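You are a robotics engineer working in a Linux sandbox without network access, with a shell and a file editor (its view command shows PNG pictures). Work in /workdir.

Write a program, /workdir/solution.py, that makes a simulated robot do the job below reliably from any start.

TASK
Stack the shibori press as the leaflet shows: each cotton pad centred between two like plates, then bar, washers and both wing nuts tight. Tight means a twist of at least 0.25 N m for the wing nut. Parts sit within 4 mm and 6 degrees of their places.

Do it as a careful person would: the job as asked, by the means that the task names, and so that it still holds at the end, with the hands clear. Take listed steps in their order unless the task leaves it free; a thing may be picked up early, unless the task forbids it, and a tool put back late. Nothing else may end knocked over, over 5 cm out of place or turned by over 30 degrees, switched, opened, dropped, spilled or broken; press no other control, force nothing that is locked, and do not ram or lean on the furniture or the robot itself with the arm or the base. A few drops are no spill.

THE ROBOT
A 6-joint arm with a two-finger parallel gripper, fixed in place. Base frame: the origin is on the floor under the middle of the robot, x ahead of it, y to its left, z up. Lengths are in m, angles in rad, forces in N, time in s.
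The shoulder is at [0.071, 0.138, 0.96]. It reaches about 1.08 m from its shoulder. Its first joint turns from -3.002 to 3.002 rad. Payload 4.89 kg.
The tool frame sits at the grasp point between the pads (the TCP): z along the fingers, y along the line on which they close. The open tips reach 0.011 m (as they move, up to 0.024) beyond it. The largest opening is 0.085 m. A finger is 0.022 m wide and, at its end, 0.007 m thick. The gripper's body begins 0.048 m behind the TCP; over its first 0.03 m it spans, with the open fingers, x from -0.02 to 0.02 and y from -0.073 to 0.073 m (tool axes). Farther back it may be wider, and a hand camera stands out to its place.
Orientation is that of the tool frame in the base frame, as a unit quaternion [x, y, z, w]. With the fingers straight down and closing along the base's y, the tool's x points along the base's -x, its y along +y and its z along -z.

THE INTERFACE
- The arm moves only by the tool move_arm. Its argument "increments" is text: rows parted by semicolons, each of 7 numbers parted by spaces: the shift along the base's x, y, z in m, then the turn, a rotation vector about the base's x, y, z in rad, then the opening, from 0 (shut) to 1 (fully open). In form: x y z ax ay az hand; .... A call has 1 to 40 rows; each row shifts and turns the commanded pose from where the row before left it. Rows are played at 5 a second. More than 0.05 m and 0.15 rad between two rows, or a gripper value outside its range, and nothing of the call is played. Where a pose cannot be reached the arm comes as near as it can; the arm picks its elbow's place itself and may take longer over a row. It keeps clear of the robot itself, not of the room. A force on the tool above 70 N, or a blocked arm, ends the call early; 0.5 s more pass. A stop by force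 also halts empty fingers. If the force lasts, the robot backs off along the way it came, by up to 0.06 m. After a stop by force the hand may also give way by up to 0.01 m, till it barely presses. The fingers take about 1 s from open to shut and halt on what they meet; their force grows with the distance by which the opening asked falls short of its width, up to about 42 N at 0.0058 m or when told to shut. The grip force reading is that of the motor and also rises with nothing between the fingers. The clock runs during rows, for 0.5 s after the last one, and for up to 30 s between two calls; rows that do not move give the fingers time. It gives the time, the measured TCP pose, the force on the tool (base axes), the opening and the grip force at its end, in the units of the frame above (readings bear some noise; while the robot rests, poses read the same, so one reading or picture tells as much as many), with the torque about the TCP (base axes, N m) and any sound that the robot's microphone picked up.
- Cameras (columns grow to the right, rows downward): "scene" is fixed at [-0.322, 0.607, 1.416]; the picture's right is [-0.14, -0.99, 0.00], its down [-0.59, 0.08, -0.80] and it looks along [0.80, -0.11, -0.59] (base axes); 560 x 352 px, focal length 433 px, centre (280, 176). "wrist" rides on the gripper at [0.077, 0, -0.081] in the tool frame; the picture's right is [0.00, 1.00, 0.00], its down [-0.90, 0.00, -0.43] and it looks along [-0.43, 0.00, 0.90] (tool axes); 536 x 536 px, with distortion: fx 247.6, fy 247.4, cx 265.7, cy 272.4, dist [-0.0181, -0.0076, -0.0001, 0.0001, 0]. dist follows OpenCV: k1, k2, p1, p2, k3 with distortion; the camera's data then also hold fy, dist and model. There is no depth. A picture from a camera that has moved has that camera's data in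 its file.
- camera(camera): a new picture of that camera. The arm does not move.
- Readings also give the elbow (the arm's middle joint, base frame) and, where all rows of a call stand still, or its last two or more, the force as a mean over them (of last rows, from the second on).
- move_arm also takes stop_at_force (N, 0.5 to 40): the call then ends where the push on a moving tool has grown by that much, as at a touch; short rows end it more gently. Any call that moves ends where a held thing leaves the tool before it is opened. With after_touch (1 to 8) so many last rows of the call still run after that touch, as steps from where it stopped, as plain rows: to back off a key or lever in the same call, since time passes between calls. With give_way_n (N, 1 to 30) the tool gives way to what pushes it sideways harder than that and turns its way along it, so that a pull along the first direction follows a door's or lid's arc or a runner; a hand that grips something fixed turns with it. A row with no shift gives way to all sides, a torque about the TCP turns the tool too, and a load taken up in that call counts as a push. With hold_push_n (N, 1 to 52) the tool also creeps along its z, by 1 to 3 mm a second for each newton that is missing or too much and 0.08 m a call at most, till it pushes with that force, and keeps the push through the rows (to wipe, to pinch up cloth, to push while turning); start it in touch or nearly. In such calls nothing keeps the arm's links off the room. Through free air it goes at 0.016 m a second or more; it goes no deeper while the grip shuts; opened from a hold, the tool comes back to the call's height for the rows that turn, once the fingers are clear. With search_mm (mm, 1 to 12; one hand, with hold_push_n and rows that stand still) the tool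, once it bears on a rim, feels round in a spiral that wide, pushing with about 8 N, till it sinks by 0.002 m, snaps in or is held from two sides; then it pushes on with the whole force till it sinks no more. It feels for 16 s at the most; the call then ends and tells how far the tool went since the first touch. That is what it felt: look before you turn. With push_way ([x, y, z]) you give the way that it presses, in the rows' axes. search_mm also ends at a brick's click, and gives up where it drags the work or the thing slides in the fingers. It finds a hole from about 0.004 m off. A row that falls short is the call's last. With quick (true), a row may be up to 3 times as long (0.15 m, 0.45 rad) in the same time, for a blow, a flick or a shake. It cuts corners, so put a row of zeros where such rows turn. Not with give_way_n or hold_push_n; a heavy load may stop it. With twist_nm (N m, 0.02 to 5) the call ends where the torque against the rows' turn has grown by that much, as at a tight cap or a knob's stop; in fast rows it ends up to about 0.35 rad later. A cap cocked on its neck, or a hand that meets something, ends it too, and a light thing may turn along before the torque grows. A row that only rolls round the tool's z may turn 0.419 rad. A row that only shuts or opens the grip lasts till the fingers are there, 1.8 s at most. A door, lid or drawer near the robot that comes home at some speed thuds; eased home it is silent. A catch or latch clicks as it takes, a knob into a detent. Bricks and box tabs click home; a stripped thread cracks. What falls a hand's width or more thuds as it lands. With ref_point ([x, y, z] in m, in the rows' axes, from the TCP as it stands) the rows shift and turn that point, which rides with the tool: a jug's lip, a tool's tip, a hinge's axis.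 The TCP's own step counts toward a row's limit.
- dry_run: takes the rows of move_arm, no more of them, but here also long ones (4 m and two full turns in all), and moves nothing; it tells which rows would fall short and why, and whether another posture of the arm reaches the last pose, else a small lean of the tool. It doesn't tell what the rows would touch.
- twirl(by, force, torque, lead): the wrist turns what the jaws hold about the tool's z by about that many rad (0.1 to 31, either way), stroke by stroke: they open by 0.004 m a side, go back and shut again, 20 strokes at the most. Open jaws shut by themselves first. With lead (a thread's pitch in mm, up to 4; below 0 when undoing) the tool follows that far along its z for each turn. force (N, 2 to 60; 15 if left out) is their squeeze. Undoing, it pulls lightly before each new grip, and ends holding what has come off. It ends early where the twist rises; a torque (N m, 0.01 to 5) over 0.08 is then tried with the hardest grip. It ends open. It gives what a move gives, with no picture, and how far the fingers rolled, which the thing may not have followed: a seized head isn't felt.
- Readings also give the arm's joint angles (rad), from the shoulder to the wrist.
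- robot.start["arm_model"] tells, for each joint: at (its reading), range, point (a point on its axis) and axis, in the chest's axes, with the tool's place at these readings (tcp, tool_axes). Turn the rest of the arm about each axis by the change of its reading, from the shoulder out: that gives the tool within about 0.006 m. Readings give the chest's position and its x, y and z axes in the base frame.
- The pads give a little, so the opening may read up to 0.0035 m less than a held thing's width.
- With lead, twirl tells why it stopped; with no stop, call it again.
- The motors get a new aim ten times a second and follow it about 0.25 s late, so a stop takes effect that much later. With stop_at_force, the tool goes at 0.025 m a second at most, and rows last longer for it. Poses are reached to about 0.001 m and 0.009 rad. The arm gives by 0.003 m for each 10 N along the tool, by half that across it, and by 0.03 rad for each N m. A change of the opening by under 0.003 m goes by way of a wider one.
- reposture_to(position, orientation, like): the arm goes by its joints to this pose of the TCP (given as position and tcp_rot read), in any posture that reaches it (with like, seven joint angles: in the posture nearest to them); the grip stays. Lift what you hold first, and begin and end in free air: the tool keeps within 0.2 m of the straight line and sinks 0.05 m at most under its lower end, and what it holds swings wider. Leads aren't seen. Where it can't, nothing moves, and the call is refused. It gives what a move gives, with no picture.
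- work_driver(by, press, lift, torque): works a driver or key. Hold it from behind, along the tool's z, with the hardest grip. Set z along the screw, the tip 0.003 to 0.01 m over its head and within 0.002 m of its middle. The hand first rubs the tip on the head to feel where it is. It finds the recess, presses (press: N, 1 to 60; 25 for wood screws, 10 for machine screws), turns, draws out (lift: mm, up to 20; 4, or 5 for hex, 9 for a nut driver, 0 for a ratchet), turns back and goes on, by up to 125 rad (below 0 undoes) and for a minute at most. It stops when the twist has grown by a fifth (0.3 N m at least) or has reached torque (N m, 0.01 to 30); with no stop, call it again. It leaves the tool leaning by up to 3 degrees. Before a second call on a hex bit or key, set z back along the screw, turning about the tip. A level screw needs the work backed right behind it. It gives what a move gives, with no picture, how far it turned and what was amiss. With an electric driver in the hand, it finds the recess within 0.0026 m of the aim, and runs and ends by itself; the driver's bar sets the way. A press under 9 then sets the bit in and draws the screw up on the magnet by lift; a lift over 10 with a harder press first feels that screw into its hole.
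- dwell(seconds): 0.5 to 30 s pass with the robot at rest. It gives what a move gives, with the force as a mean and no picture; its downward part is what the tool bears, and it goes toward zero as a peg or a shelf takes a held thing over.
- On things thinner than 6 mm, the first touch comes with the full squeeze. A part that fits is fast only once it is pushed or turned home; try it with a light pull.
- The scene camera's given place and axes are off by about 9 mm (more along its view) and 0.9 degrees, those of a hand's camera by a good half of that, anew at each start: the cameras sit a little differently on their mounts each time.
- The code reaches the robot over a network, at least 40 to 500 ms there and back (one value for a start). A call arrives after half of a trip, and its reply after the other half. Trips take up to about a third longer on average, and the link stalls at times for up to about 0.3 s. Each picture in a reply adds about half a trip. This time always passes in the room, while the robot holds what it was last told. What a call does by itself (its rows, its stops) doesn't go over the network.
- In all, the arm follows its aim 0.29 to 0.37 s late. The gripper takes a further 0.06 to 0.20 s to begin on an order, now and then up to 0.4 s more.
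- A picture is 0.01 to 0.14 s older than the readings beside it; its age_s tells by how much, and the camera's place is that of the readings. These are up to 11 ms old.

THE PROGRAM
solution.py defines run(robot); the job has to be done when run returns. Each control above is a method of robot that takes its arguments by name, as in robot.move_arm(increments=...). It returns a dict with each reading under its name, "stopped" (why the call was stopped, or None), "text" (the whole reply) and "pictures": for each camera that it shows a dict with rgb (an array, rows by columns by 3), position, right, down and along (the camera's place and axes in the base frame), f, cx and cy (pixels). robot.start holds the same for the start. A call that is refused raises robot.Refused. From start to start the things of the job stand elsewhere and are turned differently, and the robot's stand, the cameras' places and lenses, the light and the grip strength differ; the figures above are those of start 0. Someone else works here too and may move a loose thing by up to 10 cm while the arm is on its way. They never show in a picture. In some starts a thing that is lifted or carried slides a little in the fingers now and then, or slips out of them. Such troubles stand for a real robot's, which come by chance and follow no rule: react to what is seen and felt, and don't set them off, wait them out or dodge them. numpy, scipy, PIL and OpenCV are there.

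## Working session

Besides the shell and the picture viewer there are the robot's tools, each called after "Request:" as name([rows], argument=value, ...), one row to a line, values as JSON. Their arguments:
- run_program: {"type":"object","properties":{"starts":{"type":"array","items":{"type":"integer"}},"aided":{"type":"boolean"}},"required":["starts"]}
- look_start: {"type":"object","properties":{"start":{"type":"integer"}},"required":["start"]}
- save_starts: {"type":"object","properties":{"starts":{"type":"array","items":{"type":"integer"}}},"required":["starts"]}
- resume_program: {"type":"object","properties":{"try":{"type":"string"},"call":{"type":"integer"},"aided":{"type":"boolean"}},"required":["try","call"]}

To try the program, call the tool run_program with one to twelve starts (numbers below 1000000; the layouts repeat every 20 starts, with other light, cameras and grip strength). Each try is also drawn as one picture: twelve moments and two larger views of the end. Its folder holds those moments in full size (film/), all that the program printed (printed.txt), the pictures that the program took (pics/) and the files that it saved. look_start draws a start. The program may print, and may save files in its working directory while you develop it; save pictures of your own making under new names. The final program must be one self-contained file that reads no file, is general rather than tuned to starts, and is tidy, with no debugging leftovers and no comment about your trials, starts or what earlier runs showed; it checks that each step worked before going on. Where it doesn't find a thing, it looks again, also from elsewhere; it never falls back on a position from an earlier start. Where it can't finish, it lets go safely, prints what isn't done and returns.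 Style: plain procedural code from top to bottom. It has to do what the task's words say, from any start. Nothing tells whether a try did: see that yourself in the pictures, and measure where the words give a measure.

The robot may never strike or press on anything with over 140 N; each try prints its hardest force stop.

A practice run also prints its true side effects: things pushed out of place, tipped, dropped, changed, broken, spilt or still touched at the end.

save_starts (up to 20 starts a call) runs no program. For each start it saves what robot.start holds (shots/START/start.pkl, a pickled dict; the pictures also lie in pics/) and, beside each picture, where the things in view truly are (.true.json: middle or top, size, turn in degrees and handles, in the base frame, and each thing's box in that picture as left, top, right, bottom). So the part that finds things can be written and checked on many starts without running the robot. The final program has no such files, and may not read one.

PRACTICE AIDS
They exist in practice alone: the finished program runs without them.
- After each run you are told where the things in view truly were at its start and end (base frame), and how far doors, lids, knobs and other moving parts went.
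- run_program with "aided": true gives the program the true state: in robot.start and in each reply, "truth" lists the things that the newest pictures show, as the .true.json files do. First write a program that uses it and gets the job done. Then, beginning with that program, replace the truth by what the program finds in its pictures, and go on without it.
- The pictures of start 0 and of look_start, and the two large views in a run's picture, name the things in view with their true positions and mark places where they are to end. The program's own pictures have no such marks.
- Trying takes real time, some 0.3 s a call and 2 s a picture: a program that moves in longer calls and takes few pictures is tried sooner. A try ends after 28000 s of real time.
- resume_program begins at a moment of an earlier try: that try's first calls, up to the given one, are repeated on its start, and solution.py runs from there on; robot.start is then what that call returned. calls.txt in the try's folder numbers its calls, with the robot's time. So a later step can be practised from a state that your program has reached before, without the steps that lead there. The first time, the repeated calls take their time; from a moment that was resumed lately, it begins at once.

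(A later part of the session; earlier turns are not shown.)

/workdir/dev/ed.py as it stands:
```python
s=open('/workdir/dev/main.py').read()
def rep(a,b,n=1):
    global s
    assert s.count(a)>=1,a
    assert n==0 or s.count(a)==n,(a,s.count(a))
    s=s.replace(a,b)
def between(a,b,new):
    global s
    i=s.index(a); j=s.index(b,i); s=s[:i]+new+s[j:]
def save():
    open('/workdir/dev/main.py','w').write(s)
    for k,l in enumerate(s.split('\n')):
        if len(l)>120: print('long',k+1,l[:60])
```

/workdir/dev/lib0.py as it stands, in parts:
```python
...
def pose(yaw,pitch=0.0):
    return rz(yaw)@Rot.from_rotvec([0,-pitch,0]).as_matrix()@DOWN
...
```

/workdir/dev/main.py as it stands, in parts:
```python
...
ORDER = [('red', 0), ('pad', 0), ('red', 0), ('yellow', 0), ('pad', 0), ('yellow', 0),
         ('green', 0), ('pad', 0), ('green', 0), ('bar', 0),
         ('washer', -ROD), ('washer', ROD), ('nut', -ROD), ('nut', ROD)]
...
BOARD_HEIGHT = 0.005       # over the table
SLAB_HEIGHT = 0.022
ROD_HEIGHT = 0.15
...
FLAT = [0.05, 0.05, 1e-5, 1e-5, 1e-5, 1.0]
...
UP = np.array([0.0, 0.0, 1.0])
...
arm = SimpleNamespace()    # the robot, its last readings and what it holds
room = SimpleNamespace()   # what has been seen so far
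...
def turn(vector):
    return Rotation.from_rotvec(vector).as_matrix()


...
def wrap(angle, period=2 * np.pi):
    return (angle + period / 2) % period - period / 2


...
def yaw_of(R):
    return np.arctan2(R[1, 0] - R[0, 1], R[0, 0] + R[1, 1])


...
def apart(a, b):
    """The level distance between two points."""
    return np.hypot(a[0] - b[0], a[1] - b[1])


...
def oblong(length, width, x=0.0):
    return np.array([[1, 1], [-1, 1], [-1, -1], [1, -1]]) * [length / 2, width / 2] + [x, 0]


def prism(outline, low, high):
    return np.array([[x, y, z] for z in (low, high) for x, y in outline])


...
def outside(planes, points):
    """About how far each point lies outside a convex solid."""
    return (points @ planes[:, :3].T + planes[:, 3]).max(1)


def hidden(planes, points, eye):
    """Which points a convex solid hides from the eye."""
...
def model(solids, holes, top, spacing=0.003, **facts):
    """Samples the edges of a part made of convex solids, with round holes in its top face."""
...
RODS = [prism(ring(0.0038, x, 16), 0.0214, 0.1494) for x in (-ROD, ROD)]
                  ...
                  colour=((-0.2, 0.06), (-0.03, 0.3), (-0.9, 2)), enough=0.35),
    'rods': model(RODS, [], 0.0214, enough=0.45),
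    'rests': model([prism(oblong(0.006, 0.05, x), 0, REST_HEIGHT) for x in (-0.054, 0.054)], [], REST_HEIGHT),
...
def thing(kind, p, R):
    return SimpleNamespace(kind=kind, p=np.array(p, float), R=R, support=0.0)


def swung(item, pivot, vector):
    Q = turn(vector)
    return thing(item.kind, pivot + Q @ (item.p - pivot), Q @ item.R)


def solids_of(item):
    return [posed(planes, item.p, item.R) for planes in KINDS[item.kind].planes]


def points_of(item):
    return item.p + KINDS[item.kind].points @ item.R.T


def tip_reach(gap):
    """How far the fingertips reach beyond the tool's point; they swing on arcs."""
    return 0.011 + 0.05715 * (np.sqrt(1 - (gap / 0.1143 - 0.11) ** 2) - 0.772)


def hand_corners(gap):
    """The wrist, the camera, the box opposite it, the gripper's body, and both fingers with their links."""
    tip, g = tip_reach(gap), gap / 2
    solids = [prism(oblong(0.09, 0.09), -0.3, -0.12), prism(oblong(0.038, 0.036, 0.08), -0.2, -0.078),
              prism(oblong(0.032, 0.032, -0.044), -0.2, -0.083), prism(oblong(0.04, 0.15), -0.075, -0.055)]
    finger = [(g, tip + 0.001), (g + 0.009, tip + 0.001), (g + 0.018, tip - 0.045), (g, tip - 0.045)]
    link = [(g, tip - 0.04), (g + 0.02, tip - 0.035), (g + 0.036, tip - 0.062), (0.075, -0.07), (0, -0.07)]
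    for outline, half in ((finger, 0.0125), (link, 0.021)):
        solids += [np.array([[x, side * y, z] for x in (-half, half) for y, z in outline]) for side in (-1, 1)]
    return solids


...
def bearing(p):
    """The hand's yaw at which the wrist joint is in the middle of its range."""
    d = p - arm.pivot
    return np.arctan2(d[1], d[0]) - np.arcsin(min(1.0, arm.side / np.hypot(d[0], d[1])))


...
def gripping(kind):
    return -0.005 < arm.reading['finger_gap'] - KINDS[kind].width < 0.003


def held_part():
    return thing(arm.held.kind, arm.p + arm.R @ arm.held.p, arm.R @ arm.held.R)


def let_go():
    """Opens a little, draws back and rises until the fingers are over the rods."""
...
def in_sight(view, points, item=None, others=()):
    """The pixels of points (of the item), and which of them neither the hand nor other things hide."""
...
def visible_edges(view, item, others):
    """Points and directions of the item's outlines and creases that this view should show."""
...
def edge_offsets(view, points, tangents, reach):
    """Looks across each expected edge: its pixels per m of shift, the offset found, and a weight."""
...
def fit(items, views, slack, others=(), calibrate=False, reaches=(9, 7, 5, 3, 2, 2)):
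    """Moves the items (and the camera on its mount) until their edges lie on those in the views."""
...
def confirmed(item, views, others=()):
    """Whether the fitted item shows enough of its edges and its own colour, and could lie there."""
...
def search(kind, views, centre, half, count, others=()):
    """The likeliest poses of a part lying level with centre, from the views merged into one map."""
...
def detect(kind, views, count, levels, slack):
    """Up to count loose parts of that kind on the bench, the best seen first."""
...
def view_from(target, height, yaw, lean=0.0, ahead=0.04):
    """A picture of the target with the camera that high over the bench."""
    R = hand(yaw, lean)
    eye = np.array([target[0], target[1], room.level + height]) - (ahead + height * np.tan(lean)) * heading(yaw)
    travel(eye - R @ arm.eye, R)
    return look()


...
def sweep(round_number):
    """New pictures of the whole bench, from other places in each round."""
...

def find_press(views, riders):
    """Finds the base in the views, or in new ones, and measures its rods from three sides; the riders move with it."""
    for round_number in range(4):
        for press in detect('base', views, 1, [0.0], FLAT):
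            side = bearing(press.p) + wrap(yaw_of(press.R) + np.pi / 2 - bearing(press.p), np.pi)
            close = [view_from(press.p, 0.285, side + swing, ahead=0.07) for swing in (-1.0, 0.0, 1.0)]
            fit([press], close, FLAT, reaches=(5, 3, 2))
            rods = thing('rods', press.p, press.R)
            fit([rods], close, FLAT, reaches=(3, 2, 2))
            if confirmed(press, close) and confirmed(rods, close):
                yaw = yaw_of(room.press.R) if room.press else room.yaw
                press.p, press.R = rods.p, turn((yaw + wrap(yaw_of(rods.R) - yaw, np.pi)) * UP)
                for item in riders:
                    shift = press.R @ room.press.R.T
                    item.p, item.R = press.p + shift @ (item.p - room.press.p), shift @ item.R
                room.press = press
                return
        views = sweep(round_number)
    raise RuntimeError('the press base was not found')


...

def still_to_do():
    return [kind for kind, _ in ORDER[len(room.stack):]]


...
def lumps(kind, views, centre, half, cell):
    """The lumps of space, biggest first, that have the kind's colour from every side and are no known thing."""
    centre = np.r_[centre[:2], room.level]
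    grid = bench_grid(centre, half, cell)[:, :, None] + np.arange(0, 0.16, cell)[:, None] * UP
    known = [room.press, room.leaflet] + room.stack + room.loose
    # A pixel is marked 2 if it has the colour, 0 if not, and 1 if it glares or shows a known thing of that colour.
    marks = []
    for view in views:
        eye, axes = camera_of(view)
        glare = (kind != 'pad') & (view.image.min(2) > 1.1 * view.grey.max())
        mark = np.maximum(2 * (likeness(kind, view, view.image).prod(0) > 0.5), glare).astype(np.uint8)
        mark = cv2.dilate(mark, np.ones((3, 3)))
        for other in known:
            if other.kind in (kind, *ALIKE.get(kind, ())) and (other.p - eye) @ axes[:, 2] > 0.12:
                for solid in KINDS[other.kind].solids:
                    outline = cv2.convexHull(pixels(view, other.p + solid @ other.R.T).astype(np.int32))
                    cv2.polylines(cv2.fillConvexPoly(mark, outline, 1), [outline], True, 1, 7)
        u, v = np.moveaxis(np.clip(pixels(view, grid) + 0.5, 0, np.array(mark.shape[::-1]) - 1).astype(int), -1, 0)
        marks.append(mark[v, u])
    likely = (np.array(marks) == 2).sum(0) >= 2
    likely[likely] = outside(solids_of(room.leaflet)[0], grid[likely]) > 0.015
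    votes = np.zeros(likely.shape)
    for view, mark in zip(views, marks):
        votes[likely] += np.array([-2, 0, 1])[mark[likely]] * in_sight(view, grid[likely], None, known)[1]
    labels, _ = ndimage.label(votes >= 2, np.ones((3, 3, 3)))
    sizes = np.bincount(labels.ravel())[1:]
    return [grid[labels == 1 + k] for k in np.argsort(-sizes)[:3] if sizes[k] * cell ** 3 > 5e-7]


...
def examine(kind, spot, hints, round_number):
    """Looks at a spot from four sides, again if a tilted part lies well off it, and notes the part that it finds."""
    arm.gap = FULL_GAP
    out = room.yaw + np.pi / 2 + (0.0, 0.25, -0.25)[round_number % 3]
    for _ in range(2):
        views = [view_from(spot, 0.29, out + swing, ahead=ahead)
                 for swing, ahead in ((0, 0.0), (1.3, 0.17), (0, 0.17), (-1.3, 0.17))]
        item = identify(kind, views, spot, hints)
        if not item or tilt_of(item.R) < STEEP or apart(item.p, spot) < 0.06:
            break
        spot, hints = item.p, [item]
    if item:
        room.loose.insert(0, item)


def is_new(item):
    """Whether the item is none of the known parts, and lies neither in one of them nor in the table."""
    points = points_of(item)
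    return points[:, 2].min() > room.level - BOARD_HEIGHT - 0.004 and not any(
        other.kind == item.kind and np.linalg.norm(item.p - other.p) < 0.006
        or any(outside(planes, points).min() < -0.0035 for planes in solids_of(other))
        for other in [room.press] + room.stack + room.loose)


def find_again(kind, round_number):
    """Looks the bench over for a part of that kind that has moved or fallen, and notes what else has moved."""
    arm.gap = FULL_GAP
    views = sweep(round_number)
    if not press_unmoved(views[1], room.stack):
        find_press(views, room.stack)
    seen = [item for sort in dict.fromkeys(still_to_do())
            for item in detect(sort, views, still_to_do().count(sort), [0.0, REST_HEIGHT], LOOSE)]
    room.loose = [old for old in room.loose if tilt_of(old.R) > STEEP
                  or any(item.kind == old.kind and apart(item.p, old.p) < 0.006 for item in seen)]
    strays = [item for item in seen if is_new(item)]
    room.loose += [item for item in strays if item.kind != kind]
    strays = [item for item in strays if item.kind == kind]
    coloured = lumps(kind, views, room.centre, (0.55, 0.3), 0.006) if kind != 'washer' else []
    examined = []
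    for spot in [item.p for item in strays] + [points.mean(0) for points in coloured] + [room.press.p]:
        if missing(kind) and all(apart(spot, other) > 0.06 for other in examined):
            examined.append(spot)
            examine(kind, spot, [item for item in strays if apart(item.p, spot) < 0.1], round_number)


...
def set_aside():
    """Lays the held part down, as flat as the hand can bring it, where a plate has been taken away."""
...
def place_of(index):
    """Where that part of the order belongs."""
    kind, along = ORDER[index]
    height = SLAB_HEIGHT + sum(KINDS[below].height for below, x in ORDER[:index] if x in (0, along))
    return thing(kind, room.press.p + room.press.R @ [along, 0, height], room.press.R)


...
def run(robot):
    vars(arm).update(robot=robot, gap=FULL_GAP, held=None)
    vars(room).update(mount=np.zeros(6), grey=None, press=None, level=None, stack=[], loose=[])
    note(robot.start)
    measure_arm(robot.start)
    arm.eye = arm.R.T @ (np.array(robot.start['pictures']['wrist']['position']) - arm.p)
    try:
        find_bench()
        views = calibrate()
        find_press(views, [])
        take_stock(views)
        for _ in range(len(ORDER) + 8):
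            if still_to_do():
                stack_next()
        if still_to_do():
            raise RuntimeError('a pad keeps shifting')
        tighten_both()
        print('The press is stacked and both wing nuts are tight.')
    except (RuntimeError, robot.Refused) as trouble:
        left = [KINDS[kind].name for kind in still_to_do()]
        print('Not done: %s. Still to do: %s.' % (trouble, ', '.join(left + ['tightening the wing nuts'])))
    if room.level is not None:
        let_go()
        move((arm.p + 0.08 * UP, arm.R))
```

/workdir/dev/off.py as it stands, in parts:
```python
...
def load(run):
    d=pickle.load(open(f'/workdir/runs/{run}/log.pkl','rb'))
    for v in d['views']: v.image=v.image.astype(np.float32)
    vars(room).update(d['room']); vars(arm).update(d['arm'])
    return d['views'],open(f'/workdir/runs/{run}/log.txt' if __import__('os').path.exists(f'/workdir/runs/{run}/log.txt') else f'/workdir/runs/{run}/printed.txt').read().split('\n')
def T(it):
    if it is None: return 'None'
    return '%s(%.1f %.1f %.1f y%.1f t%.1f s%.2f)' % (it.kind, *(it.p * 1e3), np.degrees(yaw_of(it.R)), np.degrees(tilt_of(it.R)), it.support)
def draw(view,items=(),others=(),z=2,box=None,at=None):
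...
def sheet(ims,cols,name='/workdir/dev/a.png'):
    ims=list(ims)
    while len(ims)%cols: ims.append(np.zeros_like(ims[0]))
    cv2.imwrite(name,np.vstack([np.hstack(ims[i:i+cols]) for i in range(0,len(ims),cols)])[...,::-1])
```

```bash
cd /workdir/dev && cp main.py main_v4.py && cat > e2.py <<'E'
from ed import *
between('def find_press(views, riders):','def still_to_do():','''def moved_along(items, press):
    """Where things on the base lie if the base has moved to that pose."""
    swing = press.R @ room.press.R.T if items else None
    return [thing(item.kind, press.p + swing @ (item.p - room.press.p), swing @ item.R) for item in items]


def measure_press(press, views, riders):
    """The base fitted to close views, by its slab and then by its rods; None if they do not show it."""
    yaw = yaw_of(room.press.R) if room.press else room.yaw
    press.R = turn((yaw + wrap(yaw_of(press.R) - yaw, np.pi)) * UP)
    fit([press], views, FLAT, moved_along(riders, press), reaches=(8, 5, 3, 2))
    rods = thing('rods', press.p, press.R)
    fit([rods], views, FLAT, moved_along(riders, press), reaches=(3, 2, 2))
    return thing('base', rods.p, rods.R) if confirmed(press, views) and confirmed(rods, views) else None


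def find_press(views, riders):
    """Finds the base in the views, or in new ones, and measures it from three sides; the riders move with it."""
    for round_number in range(4):
        guesses = detect('base', views, 1, [0.0], FLAT)
        if room.press:
            guesses.append(thing('base', room.press.p, room.press.R))
        for guess in guesses:
            side = bearing(guess.p) + wrap(yaw_of(guess.R) + np.pi / 2 - bearing(guess.p), np.pi)
            close = [view_from(guess.p, 0.285, side + swing, ahead=0.07) for swing in (-1.0, 0.0, 1.0)]
            press = measure_press(guess, close, riders)
            if press:
                for item, moved in zip(riders, moved_along(riders, press)):
                    item.p, item.R = moved.p, moved.R
                room.press = press
                return
        views = sweep(round_number)
    raise RuntimeError('the press base was not found')


def press_unmoved(view, riders):
    """Whether the base's long and short edges, as far as the view shows them, are where they were measured."""
    points, tangents = visible_edges(view, room.press, riders)
    slab = (np.abs(tangents[:, 2]) < 0.5) & (points[:, 2] < room.level + SLAB_HEIGHT)
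    if not slab.any():
        return True
    slope, offset, weight = edge_offsets(view, points[slab], tangents[slab], 5)
    agreement = weight * (np.abs(offset) < 0.002 * np.linalg.norm(slope[:, :2], axis=1))
    long = np.abs(tangents[slab] @ room.press.R[:, 0]) > 0.7
    return all(agreement[side].mean() > 0.4 for side in (long, ~long) if side.sum() >= 10)


''')
save()
E
python3 e2.py; cat > t20.py <<'E'
from off import *
for run in ('020_start32','020_start34','020_start35','020_start36','020_start37','020_start39'):
    V,L=load(run); k=None; n=0
    for l in L:
        m=re.search(r'PRESS base\((\S+) (\S+) (\S+) y(\S+)',l)
        if m: a=[float(x) for x in m.groups()]; room.press=thing('base',np.array(a[:3])/1e3,turn(np.radians(a[3])*UP))
        m=re.search(r'pic (\d+)',l)
        if m: k=int(m.group(1))
        m=re.search(r'inspect (\d+) .*True',l)
        if m: n=int(m.group(1))+1
        if 'PRESS MOVED' in l:
            st=[place_of(i) for i in range(n)]
            # next three views centred on the press
            for j in range(k+1,min(k+14,len(V)-2)):
                if all(abs(v.eye[2]-room.level-0.285)<0.003 for v in V[j:j+3]):
                    for d in (0,0.005):
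                        g=thing('base',room.press.p+[d,d,0],room.press.R)
                        r=measure_press(g,V[j:j+3],st)
                        rods=thing('rods',g.p,g.R); fit([rods],V[j:j+3],FLAT,st,reaches=(3,2,2))
                        print(run,k,j,n,T(room.press),T(g),T(rods),bool(r))
                    break
E
python3 t20.py
```

```text
020_start32 47 54 9 base(579.2 412.7 748.7 y-42.6 t0.0 s0.00) base(579.9 413.5 748.7 y-42.5 t0.0 s0.53) rods(579.3 412.9 748.7 y-42.8 t0.0 s0.56) True
020_start32 47 54 9 base(579.2 412.7 748.7 y-42.6 t0.0 s0.00) base(579.6 413.8 748.7 y-42.5 t0.0 s0.53) rods(579.3 412.8 748.7 y-42.7 t0.0 s0.57) True
020_start34 31 38 4 base(522.4 362.1 748.6 y-133.1 t0.0 s0.00) base(523.0 361.5 748.6 y-133.4 t0.0 s0.56) rods(522.1 362.0 748.6 y-132.8 t0.0 s0.73) True
020_start34 31 38 4 base(522.4 362.1 748.6 y-133.1 t0.0 s0.00) base(528.4 366.8 748.6 y-133.2 t0.0 s0.37) rods(528.9 365.5 748.6 y-132.2 t0.0 s0.26) False
020_start34 44 51 5 base(522.1 362.0 748.6 y-132.8 t0.0 s0.00) base(522.5 362.4 748.6 y-133.5 t0.0 s0.59) rods(522.2 362.2 748.6 y-133.0 t0.0 s0.71) True
020_start34 44 51 5 base(522.1 362.0 748.6 y-132.8 t0.0 s0.00) base(528.3 366.8 748.6 y-133.1 t0.0 s0.34) rods(529.0 365.7 748.6 y-132.7 t0.0 s0.26) False
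020_start35 78 85 9 base(656.3 505.2 749.2 y-46.9 t0.0 s0.00) base(657.2 505.8 749.2 y-47.0 t0.0 s0.57) rods(656.1 505.6 749.2 y-47.1 t0.0 s0.55) True
020_start35 78 85 9 base(656.3 505.2 749.2 y-46.9 t0.0 s0.00) base(656.5 506.7 749.2 y-47.1 t0.0 s0.54) rods(655.9 505.7 749.2 y-47.1 t0.0 s0.58) True
020_start36 46 53 7 base(367.9 464.4 749.0 y-45.3 t0.0 s0.00) base(369.0 464.8 749.0 y-45.4 t0.0 s0.62) rods(367.8 464.2 749.0 y-45.3 t0.0 s0.70) True
020_start36 46 53 7 base(367.9 464.4 749.0 y-45.3 t0.0 s0.00) base(368.6 465.2 749.0 y-45.4 t0.0 s0.53) rods(367.8 464.2 749.0 y-45.3 t0.0 s0.70) True
020_start36 82 89 9 base(367.8 464.2 749.0 y-45.3 t0.0 s0.00) base(368.6 464.9 749.0 y-45.4 t0.0 s0.53) rods(367.9 464.6 749.0 y-45.5 t0.0 s0.57) True
020_start36 82 89 9 base(367.8 464.2 749.0 y-45.3 t0.0 s0.00) base(368.8 464.9 749.0 y-45.4 t0.0 s0.54) rods(368.0 464.6 749.0 y-45.5 t0.0 s0.57) True
020_start37 26 33 4 base(505.7 491.2 748.4 y-116.9 t0.0 s0.00) base(507.0 491.3 748.4 y-117.1 t0.0 s0.54) rods(505.5 491.4 748.4 y-116.8 t0.0 s0.66) True
020_start37 26 33 4 base(505.7 491.2 748.4 y-116.9 t0.0 s0.00) base(510.2 497.4 748.4 y-116.9 t0.0 s0.35) rods(510.2 496.6 748.4 y-115.2 t0.0 s0.22) False
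020_start39 51 58 9 base(543.7 496.8 748.5 y-44.3 t0.0 s0.00) base(543.9 498.0 748.5 y-44.1 t0.0 s0.56) rods(544.1 497.4 748.5 y-43.4 t0.0 s0.47) True
020_start39 51 58 9 base(543.7 496.8 748.5 y-44.3 t0.0 s0.00) base(543.8 498.3 748.5 y-44.2 t0.0 s0.54) rods(544.0 497.4 748.5 y-43.5 t0.0 s0.47) True
```

```bash
cd /workdir/dev && cat > e3.py <<'E'
from ed import *
rep("'rods': model(RODS, [], 0.0214, enough=0.45)","'rods': model(RODS, [], 0.0214, enough=0.4)")
# hand width
rep("""    tip, g = tip_reach(gap), gap / 2
""","""    tip, g, knuckles = tip_reach(gap), gap / 2, 0.062 + 0.14 * gap
""")
rep("prism(oblong(0.04, 0.15), -0.075, -0.055)]","prism(oblong(0.04, 2 * knuckles), -0.075, -0.055)]")
rep("(0.075, -0.07), (0, -0.07)]","(knuckles, -0.07), (0, -0.07)]")
# leaflet as background
between("    likely = (np.array(marks) == 2).sum(0) >= 2","    labels, _ = ndimage","""    leaflet = solids_of(room.leaflet)[0]
    likely = (np.array(marks) == 2).sum(0) >= 2
    likely[likely] = outside(leaflet, grid[likely]) > 0.015
    votes, points = np.zeros(likely.shape), grid[likely]
    for view, mark in zip(views, marks):
        # The leaflet's drawings have all the colours, so what is seen in front of them does not count.
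        drawn = hidden(leaflet, view.eye + 3 * (points - view.eye), view.eye)
        vote = np.array([-2, 0, 1])[np.minimum(mark[likely], 2 - drawn)]
        votes[likely] += vote * in_sight(view, points, None, known)[1]
""")
between("def is_new(item):","def find_again(",'''def overlaps(item, other, depth=0.0035):
    return any(outside(planes, points_of(item)).min() < -depth for planes in solids_of(other))


def is_new(item):
    """Whether the item is none of the known parts and has room to lie there; seen well, it may oust a loose part."""
    twins = [other for other in room.stack + room.loose if other.kind == item.kind and apart(item.p, other.p) < 0.012]
    in_the_way = [room.press] + room.stack + (room.loose if item.support < 0.7 else [])
    return (points_of(item)[:, 2].min() > room.level - BOARD_HEIGHT - 0.004
            and all(item.p[2] > twin.p[2] + 0.0075 for twin in twins)
            and not any(overlaps(item, other) for other in in_the_way))


''')
rep("""        room.loose.insert(0, item)
""","""        room.loose = [item] + [other for other in room.loose if not overlaps(item, other)]
""")
rep("""    if room.level is not None:
        let_go()""","""    if room.level is not None:
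        if arm.held and gripping(arm.held.kind) and held_part().p[2] > room.level + ROD_HEIGHT:
            set_aside()
        let_go()""")
save()
E
python3 e3.py; cat t14.py; python3 t14.py; grep -n "inspect\|DROPPED\|tighten" ../runs/020_start34/log.txt | sed -E 's/ M\[[^]]*\]//; s/  +/ /g' | cut -c1-130
```

```text
from off import *
import glob,os
for f in sorted(glob.glob('/workdir/runs/014_*/log.pkl')):
    run=f.split('/')[-2]
    V,L=load(run); del V
    stock=[l for l in L if 'STOCK' in l][0]
    items=[thing(k,np.array([a,b,c],float)/1e3,turn(np.radians(float(y))*UP)) for k,a,b,c,y in re.findall(r'(\w+)\((\S+) (\S+) (\S+) y(\S+)',stock)]
    room.rests=[thing('rests',[*i.p[:2],room.level],i.R) for i in items if i.kind in PLATES]; room.leaflet=thing('leaflet',room.centre,turn(room.yaw*UP))
    items.sort(key=lambda i: apart(i.p,room.press.p)); room.loose=items; room.stack=[]; out=[]
    arm.p=np.array([0,0,2.])
    for i,(k,_) in enumerate(ORDER):
        it=[x for x in room.loose if x.kind==k]
        if not it: break
        it=it[0]; room.loose=[x for x in room.loose if x is not it]
        p,R,g=grip_pose(it,0.02 if i==1 else 0)
        out.append(clearance(g,p+0.005*UP,R,surroundings())*1e3); room.stack.append(place_of(i))
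    print(run,np.array(out))
014_start20 [16.8  6.8 16.8 34.5 19.3 38.5 38.4 36.6 38.4 71.9 26.4 44.1 19.  43.8]
014_start22 [16.8 19.2 16.8 38.4 19.2 34.4 38.5 36.7 38.5 28.1 33.7 42.7 44.  43.7]
014_start23 [16.8 19.1 16.8 38.5 18.9 34.4 38.1 37.  38.5 45.1 31.2 43.7 20.  44.1]
014_start24 [16.8 19.1 16.8 38.5 19.1 34.5 38.2 37.2 38.4 46.8 33.6 44.  43.9 43.7]
014_start25 [16.8 19.1 16.8 38.4 19.  34.4 38.4 37.  38.4 56.5 32.9 42.7  9.7 43.6]
014_start26 [16.8 19.3 16.8 34.5 36.8 38.4 37.9 36.8 38.4 42.3 35.3 42.9 43.8 44.1]
014_start27 [16.8 19.3 16.8 34.6 31.4 38.4 38.4 36.2 38.4 49.7 29.6 42.9 44.9 44.5]
014_start28 [16.8 19.2 16.8 34.4 37.  38.5 31.8 37.6 38.4 -3.4 44.  43.4 24.6 52.3]
014_start29 [16.8 19.3 16.8 38.4 36.8 34.4 38.4 37.2 38.4  0.7 31.5 47.8 44.  43.8]
014_start30 [16.8 19.1 16.8 34.5 19.2 38.4 38.3 36.3 38.5 50.8 32.9 42.1 29.4 47.2]
014_start31 [16.8 19.5 16.8 38.4 19.5 34.7 38.5 36.3 38.5 17.8 35.  43.  33.9 44.1]
32: 161.7 inspect 0 red(522.9 362.1 770.6 y-133.4 t0.0 s0.97) (array([-0.3, 0.4, 0. ]), True)
45: 207.8 inspect 1 pad(522.3 361.2 778.6 y-133.5 t0.0 s0.83) (array([0.7, 0.6, 0. ]), True)
60: 254.1 inspect 2 red(522.7 363.5 792.6 y-133.0 t0.0 s0.90) (array([-1.2, -0.7, 0. ]), True)
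66: 279.9 DROPPED 3 f0.22 [641.2 267.2 953.3]
89: 358.8 inspect 3 yellow(523.5 362.3 800.6 y-133.6 t0.0 s0.95) (array([-0.9, 0.7, -0. ]), True)
119: 443.6 inspect 4 pad(522.1 361.5 808.6 y-132.6 t0.0 s0.78) (array([0.4, 0.4, 0. ]), True)
151: 530.0 inspect 5 yellow(522.1 363.1 822.6 y-132.9 t0.0 s0.90) (array([-0.6, -0.7, -0. ]), True)
157: 556.5 DROPPED 6 f0.62 [552. 289.5 953.8]
180: 628.7 inspect 6 green(523.5 362.6 830.6 y-133.2 t0.0 s0.87) (array([-1.3, 0.7, 0. ]), True)
193: 674.5 inspect 7 pad(522.3 361.6 838.6 y-133.0 t0.0 s0.75) (array([ 0.4, 0.5, -0. ]), True)
199: 703.0 DROPPED 8 f0.94 [502. 364.9 954.4]
210: 732.7 inspect 8 pad(522.0 361.2 838.6 y-131.8 t0.0 s0.78) (array([ 0.5, 0. , -0. ]), True)
226: 771.9 inspect 8 green(521.9 361.4 852.6 y47.0 t0.0 s0.92) (array([0.7, 0.3, 0. ]), True)
241: 814.3 inspect 9 bar(522.2 362.5 860.6 y-133.0 t0.0 s0.88) (array([-0.2, -0.3, 0. ]), True)
256: 856.6 inspect 10 washer(570.0 412.1 874.6 y-42.5 t0.0 s0.97) (array([ 0.9, 0.9, -0. ]), True)
271: 900.2 inspect 11 washer(474.6 310.7 874.6 y-44.5 t0.0 s1.03) (array([ 0.1, 0.3, -0. ]), True)
310:1045.3 inspect 12 nut(570.0 413.3 877.6 y168.0 t0.0 s0.85) (array([-0. , 0.1, 0. ]), True)
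349:1192.6 inspect 13 nut(474.4 311.3 877.6 y-17.1 t0.0 s0.85) (array([-0.2, -0.3, -0. ]), True)
352:1195.2 inspect 14 nut(570.2 413.4 877.6 y-12.0 t0.0 s0.84) (array([-0.1, 0. , 0. ]), True)
428:1303.8 tighten True nut(569.9 413.4 876.7 y74.7 t0.0 s0.85) p[569.7 413.3 905.5] F[ 0.2 0.5 -0.4] gap14.8 
431:1311.0 inspect 14 nut(474.6 311.1 877.6 y-16.0 t0.0 s0.83) (array([-0. , 0.2, -0. ]), True)
473:1389.5 tighten True nut(474.5 310.9 877.2 y-128.9 t0.0 s0.85) p[474.1 311.3 904.9] F[-0.3 -0.1 -0.7] gap14.9 
476:1397.4 inspect 14 nut(570.4 413.0 876.7 y105.6 t0.0 s0.87) (array([-0.1, 0.6, 0. ]), True)
497:1435.6 tighten True nut(569.9 413.4 876.5 y57.6 t0.0 s0.85) p[569.8 413.4 903.4] F[ 0.2 -1.1 1. ] gap15.3 
500:1442.4 inspect 14 nut(474.3 311.0 877.2 y73.4 t0.0 s0.77) (array([ 0.1, -0.2, -0. ]), True)
538:1513.0 tighten True nut(474.5 310.9 876.9 y-19.2 t0.0 s0.85) p[473.9 311. 904.6] F[-1.2 0.2 -3.4] gap15.1 
541:1522.1 inspect 14 nut(570.4 413.1 876.5 y81.7 t0.0 s0.79) (array([-0.1, 0.5, -0. ]), True)
577:1584.8 tighten True nut(569.9 413.4 876.2 y1.5 t0.0 s0.85) p[569.8 413. 903.8] F[-1.8 -0.1 1.3] gap16.3 
580:1592.6 inspect 14 nut(474.4 311.3 876.9 y2.7 t0.0 s0.80) (array([-0.2, -0.3, -0. ]), True)
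592:1612.0 tighten True nut(474.5 310.9 876.8 y-28.0 t0.0 s0.85) p[473.9 311.1 904.4] F[-1.8 -0.7 1.7] gap16.1 
595:1619.4 inspect 14 nut(570.3 413.4 876.2 y24.5 t0.0 s0.82) (array([-0.2, 0.3, 0. ]), True)
609:1641.7 tighten True nut(569.9 413.4 876.1 y-9.6 t0.0 s0.85) p[569.9 413. 904. ] F[ 0.4 -0.1 -1.1] gap16.4 
```

```bash
cd /workdir/dev && cat > t21.py <<'E'
from off import *
run=sys.argv[1]
V,L=load(run); k=None; n=0; ims=[]
for l in L:
    m=re.search(r'PRESS base\((\S+) (\S+) (\S+) y(\S+)',l)
    if m: a=[float(x) for x in m.groups()]; room.press=thing('base',np.array(a[:3])/1e3,turn(np.radians(a[3])*UP))
    m=re.search(r'pic (\d+)',l)
    if m: k=int(m.group(1))
    m=re.search(r'inspect (\d+) .*True',l)
    if m and int(m.group(1))>=4:
        n=min(int(m.group(1))+1,14)
        st=[place_of(i) for i in range(n)]
        print(len(ims),l[:30],k)
        ims.append(draw(V[k],[],st,z=2,box=(320,400),at=place_of(4).p))
sheet(ims[:15],5)
E
python3 t21.py 020_start34
```

```text
0  443.6 inspect 4 pad(522.1 361 42
1  530.0 inspect 5 yellow(522.1  55
2  628.7 inspect 6 green(523.5 3 63
3  674.5 inspect 7 pad(522.3 361 66
4  732.7 inspect 8 pad(522.0 361 72
5  771.9 inspect 8 green(521.9 3 75
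6  814.3 inspect 9 bar(522.2 362 78
7  856.6 inspect 10 washer(570.0 81
8  900.2 inspect 11 washer(474.6 84
9 1045.3 inspect 12 nut(570.0 41 87
10 1192.6 inspect 13 nut(474.4 31 90
11 1195.2 inspect 14 nut(570.2 41 91
12 1311.0 inspect 14 nut(474.6 31 92
13 1397.4 inspect 14 nut(570.4 41 93
14 1442.4 inspect 14 nut(474.3 31 94
15 1522.1 inspect 14 nut(570.4 41 95
16 1592.6 inspect 14 nut(474.4 31 96
17 1619.4 inspect 14 nut(570.3 41 97
```

View /workdir/dev/a.png

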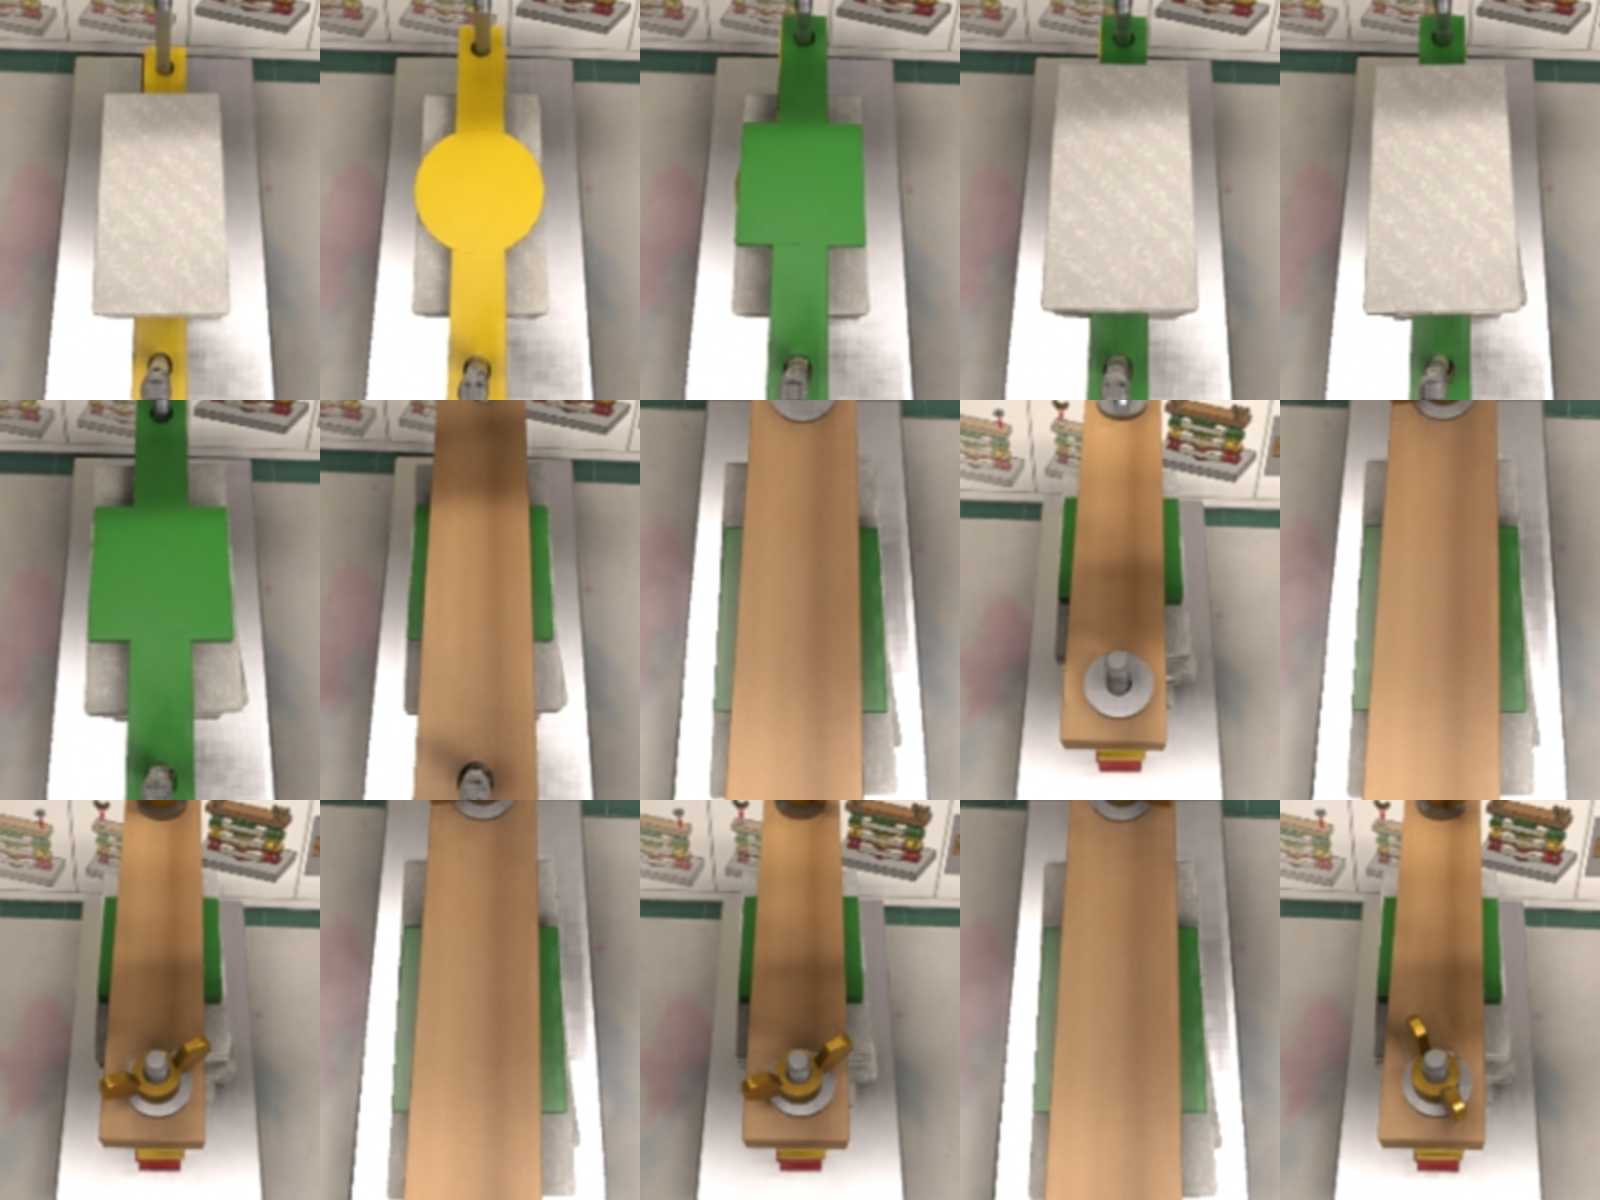

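```bash
cd /workdir/dev && cat > t22.py <<'E'
from off import *
import glob,os
ims=[]
for d in sorted(glob.glob('../runs/020_start*')):
    run=os.path.basename(d)
    V,L=load(run); k=None; n=0
    for l in L:
        m=re.search(r'PRESS base\((\S+) (\S+) (\S+) y(\S+)',l)
        if m: a=[float(x) for x in m.groups()]; room.press=thing('base',np.array(a[:3])/1e3,turn(np.radians(a[3])*UP))
        m=re.search(r'pic (\d+)',l)
        if m: k=int(m.group(1))
        m=re.search(r'inspect (\d+) (\w+).*True',l)
        if m and m.group(2)==ORDER[min(int(m.group(1)),13)][0]: n=min(int(m.group(1))+1,14)
        m=re.search(r'EXAMINE \w+ \[\s*(\S+)\s+(\S+)\s+(\S+?)\s*\] (\d+)',l)
        vs=None
        if m and apart(np.array(m.groups()[:2],float)/1e3,room.press.p)<0.08: vs=V[int(m.group(4)):int(m.group(4))+4]
        if 'PRESS base' in l and n: vs=V[k-2:k+1]
        if vs and n>2:
            st=[place_of(i) for i in range(n)]
            out=[]
            for i in (1,4,7):
                if i>=n: continue
                others=[room.press]+[s for j,s in enumerate(st) if j!=i]
                res=[]
                for da in (0,-0.1,0.1):
                    g=swung(st[i],st[i].p,da*UP); fit([g],vs,FLAT,others,reaches=(5,3,2,2)); res.append(g)
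                g=max(res,key=lambda g:g.support)
                out.append('%d: %s %.1f s%.2f/%.2f n%d'%(i,(room.press.R.T@(g.p-st[i].p)*1e3)[:2],np.degrees(wrap(yaw_of(g.R)-yaw_of(st[i].R))),g.support,res[0].support,sum(len(visible_edges(v,g,others)[0]) for v in vs)))
            print(run,l[:14],len(vs),n,*out)
            if run.endswith('34') and n==8: ims=[draw(v,[st[4]],[room.press]+st[:4]+st[5:],z=3,box=(500,500),at=st[4].p) for v in vs]
sheet(ims,2)
E
python3 t22.py
```

```text
020_start33 1122.1   EXAMI 4 13 1: [0.4 1. ] 0.7 s0.54/0.54 n121 4: [0.7 0.7] -0.9 s0.58/0.58 n114 7: [-0.4  1.2] -0.0 s0.49/0.49 n290
020_start34  421.9 PRESS b 3 4 1: [0.  0.5] -0.5 s0.55/0.55 n136
020_start34  507.4 PRESS b 3 5 1: [-0.9  0.1] -1.0 s0.53/0.53 n59 4: [-0.1  0.4] 0.4 s0.69/0.69 n202
020_start34  571.9   EXAMI 4 6 1: [ 0.2 -0.1] 1.3 s0.50/0.50 n252 4: [-0.   0.3] 0.5 s0.72/0.72 n407
020_start34  717.8   EXAMI 4 8 1: [0.4 0.4] -0.1 s0.58/0.58 n206 4: [-0.3  3. ] 6.8 s0.65/0.37 n215 7: [0.6 0.7] 1.4 s0.79/0.79 n538
020_start36  713.1 PRESS b 3 7 1: [-1.5 -0.4] -0.3 s0.47/0.47 n91 4: [ 0.7 -0.6] -0.3 s0.63/0.63 n132
020_start36  743.3   EXAMI 4 7 1: [-1.3  1.5] 1.3 s0.56/0.56 n153 4: [ 0.1 -0.5] -0.4 s0.62/0.61 n324
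020_start37  392.9 PRESS b 3 4 1: [ 1.  -0.5] 0.2 s0.57/0.57 n138
020_start37  559.2   EXAMI 4 5 1: [ 0.5 -0.1] 0.3 s0.58/0.58 n241 4: [-1.4  1.3] 0.2 s0.19/0.19 n534
020_start37  726.8   EXAMI 4 5 1: [ 0.6 -0.3] 0.5 s0.58/0.58 n242 4: [-1.6  1.4] -6.6 s0.17/0.16 n534
020_start37  835.5   EXAMI 4 5 1: [ 0.7 -0. ] 0.3 s0.58/0.58 n248 4: [2.3 2.4] 0.0 s0.22/0.22 n523
020_start37  888.1   EXAMI 4 5 1: [ 0.5 -0.1] 0.6 s0.63/0.63 n208 4: [-1.4 -0.4] -8.1 s0.18/0.17 n538
020_start37 1031.5   EXAMI 4 5 1: [ 0.7 -0. ] 0.6 s0.55/0.55 n223 4: [ 1.1 -0.6] -0.4 s0.21/0.21 n555
020_start38  649.3   EXAMI 4 7 1: [-0.9  0.4] 0.2 s0.63/0.63 n179 4: [-2.2 -0.4] 0.2 s0.60/0.60 n306
020_start38 1094.4   EXAMI 4 7 1: [-0.7 -0. ] 0.1 s0.72/0.72 n171 4: [-1.8 -0.5] 0.1 s0.65/0.65 n308
020_start38 1253.8   EXAMI 4 7 1: [-1.   0.1] 0.3 s0.68/0.68 n173 4: [-1.5 -0.1] 0.1 s0.63/0.63 n298
020_start38 1413.5   EXAMI 4 7 1: [-1. -0.] -0.2 s0.58/0.58 n202 4: [-1.9 -0.3] 0.3 s0.64/0.64 n319
020_start38 1551.3   EXAMI 4 7 1: [-0.6 -0.1] 0.2 s0.72/0.72 n172 4: [-1.8 -0.4] 0.2 s0.65/0.65 n301
020_start38 1710.0   EXAMI 4 7 1: [-1.2 -0.1] 0.5 s0.67/0.65 n175 4: [-1.7 -0.2] 0.1 s0.66/0.66 n300
```

View /workdir/dev/a.png

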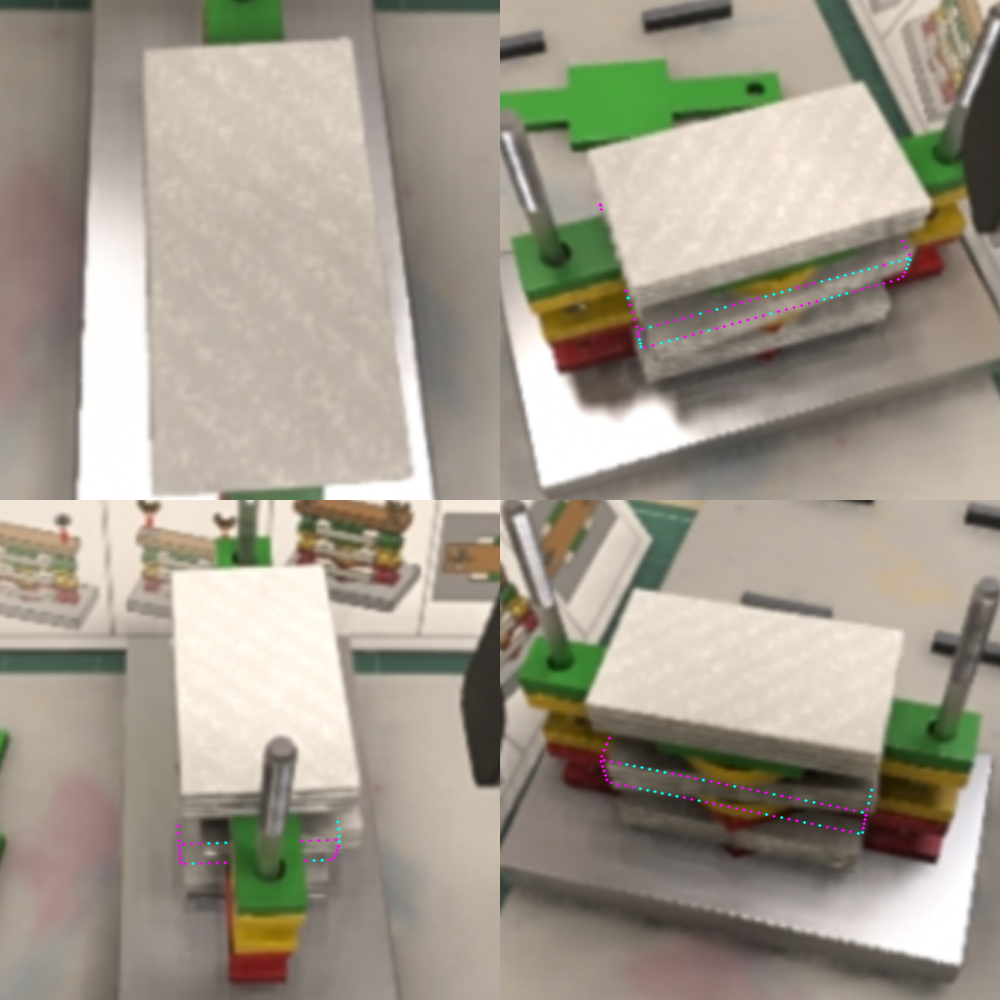

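```bash
cd /workdir/dev && ls ../runs/020_start33 ../runs/020_start33/film; python3 t21.py 020_start33 | head -20; grep -n "DROPPED\|FAILED\|EXAMINE" ../runs/020_start33/log.txt | cut -c1-150
```

```text
../runs/020_start33:
calls.txt
film
film.png
log.pkl
log.txt
pics
printed.txt
solution.py

../runs/020_start33/film:
00_0s.png
01_51s.png
02_136s.png
03_229s.png
04_320s.png
05_511s.png
06_713s.png
07_1032s.png
08_1212s.png
09_1503s.png
10_1762s.png
11_2071s.png
0  444.6 inspect 4 pad(478.6 569 32
1  499.3 inspect 5 yellow(479.5  35
2  609.8 inspect 6 green(478.5 5 43
3  662.4 inspect 7 pad(479.5 570 47
4  720.8 inspect 8 green(478.6 5 50
5  772.7 inspect 9 bar(479.9 570 53
6  820.1 inspect 10 washer(430.3 56
7  898.6 inspect 11 washer(528.0 62
8 1071.5 inspect 12 nut(429.5 61 65
9 1523.5 inspect 13 nut(529.0 52 85
10 1530.8 inspect 14 nut(429.6 62 86
11 1672.5 inspect 14 nut(529.2 52 87
12 1723.3 inspect 14 nut(429.8 61 88
13 1804.1 inspect 14 nut(529.1 52 89
14 1872.8 inspect 14 nut(427.7 62 90
15 1973.6 inspect 14 nut(529.0 52 91
16 2040.8 inspect 14 nut(430.1 62 92
81: 370.9 DROPPED 4 f0.06 [774.1 375.2 953.7]
82: 370.9 PLACE FAILED 4 p[774.1 375.2 953.7] F[-0.6  0.7  1.3] M[-0.01, 0.04, -0.05] gap0.0  z-goal 123.4
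89: 388.0   EXAMINE pad [774.1 375.2 953.7] 26 pad(785.7 368.4 748.4 y41.9 t0.0 s0.73) []
123: 526.5 DROPPED 6 f0.31 [561.4 438.5 952.7]
124: 526.5 PLACE FAILED 6 p[561.4 438.5 952.7] F[0.  0.2 0.1] M[0.0, 0.0, 0.01] gap0.0  z-goal 100.6
131: 548.2   EXAMINE green [561.2 438.5 953.6] 37 green(564.8 437.1 761.5 y-38.7 t9.1 s0.78) []
271:1100.9 DROPPED 13 f0.72 [453.3 618.  952.7]
272:1100.9 PLACE FAILED 13 p[453.3 618.  952.7] F[ 0.8 -0.3 -1. ] M[-0.01, 0.02, -0.03] gap0.0  z-goal 42.0
279:1122.1   EXAMINE nut [453.5 618.1 953.3] 67 nut(509.7 655.6 761.8 y34.2 t123.3 s0.61) []
286:1161.3   EXAMINE nut [509.7 655.6 761.8] 71 nut(509.8 655.6 761.3 y35.2 t123.0 s0.59) ['nut(509.9 655.6 761.2 y34.8 t122.5 s0.58)']
298:1245.9   EXAMINE nut [344.3 749.8 953.8] 75 nut(361.8 775.8 760.3 y75.0 t119.0 s0.56) []
310:1334.8   EXAMINE nut [321.9 765.4 953. ] 79 nut(356.3 764.9 748.4 y89.2 t0.0 s0.56) []
```

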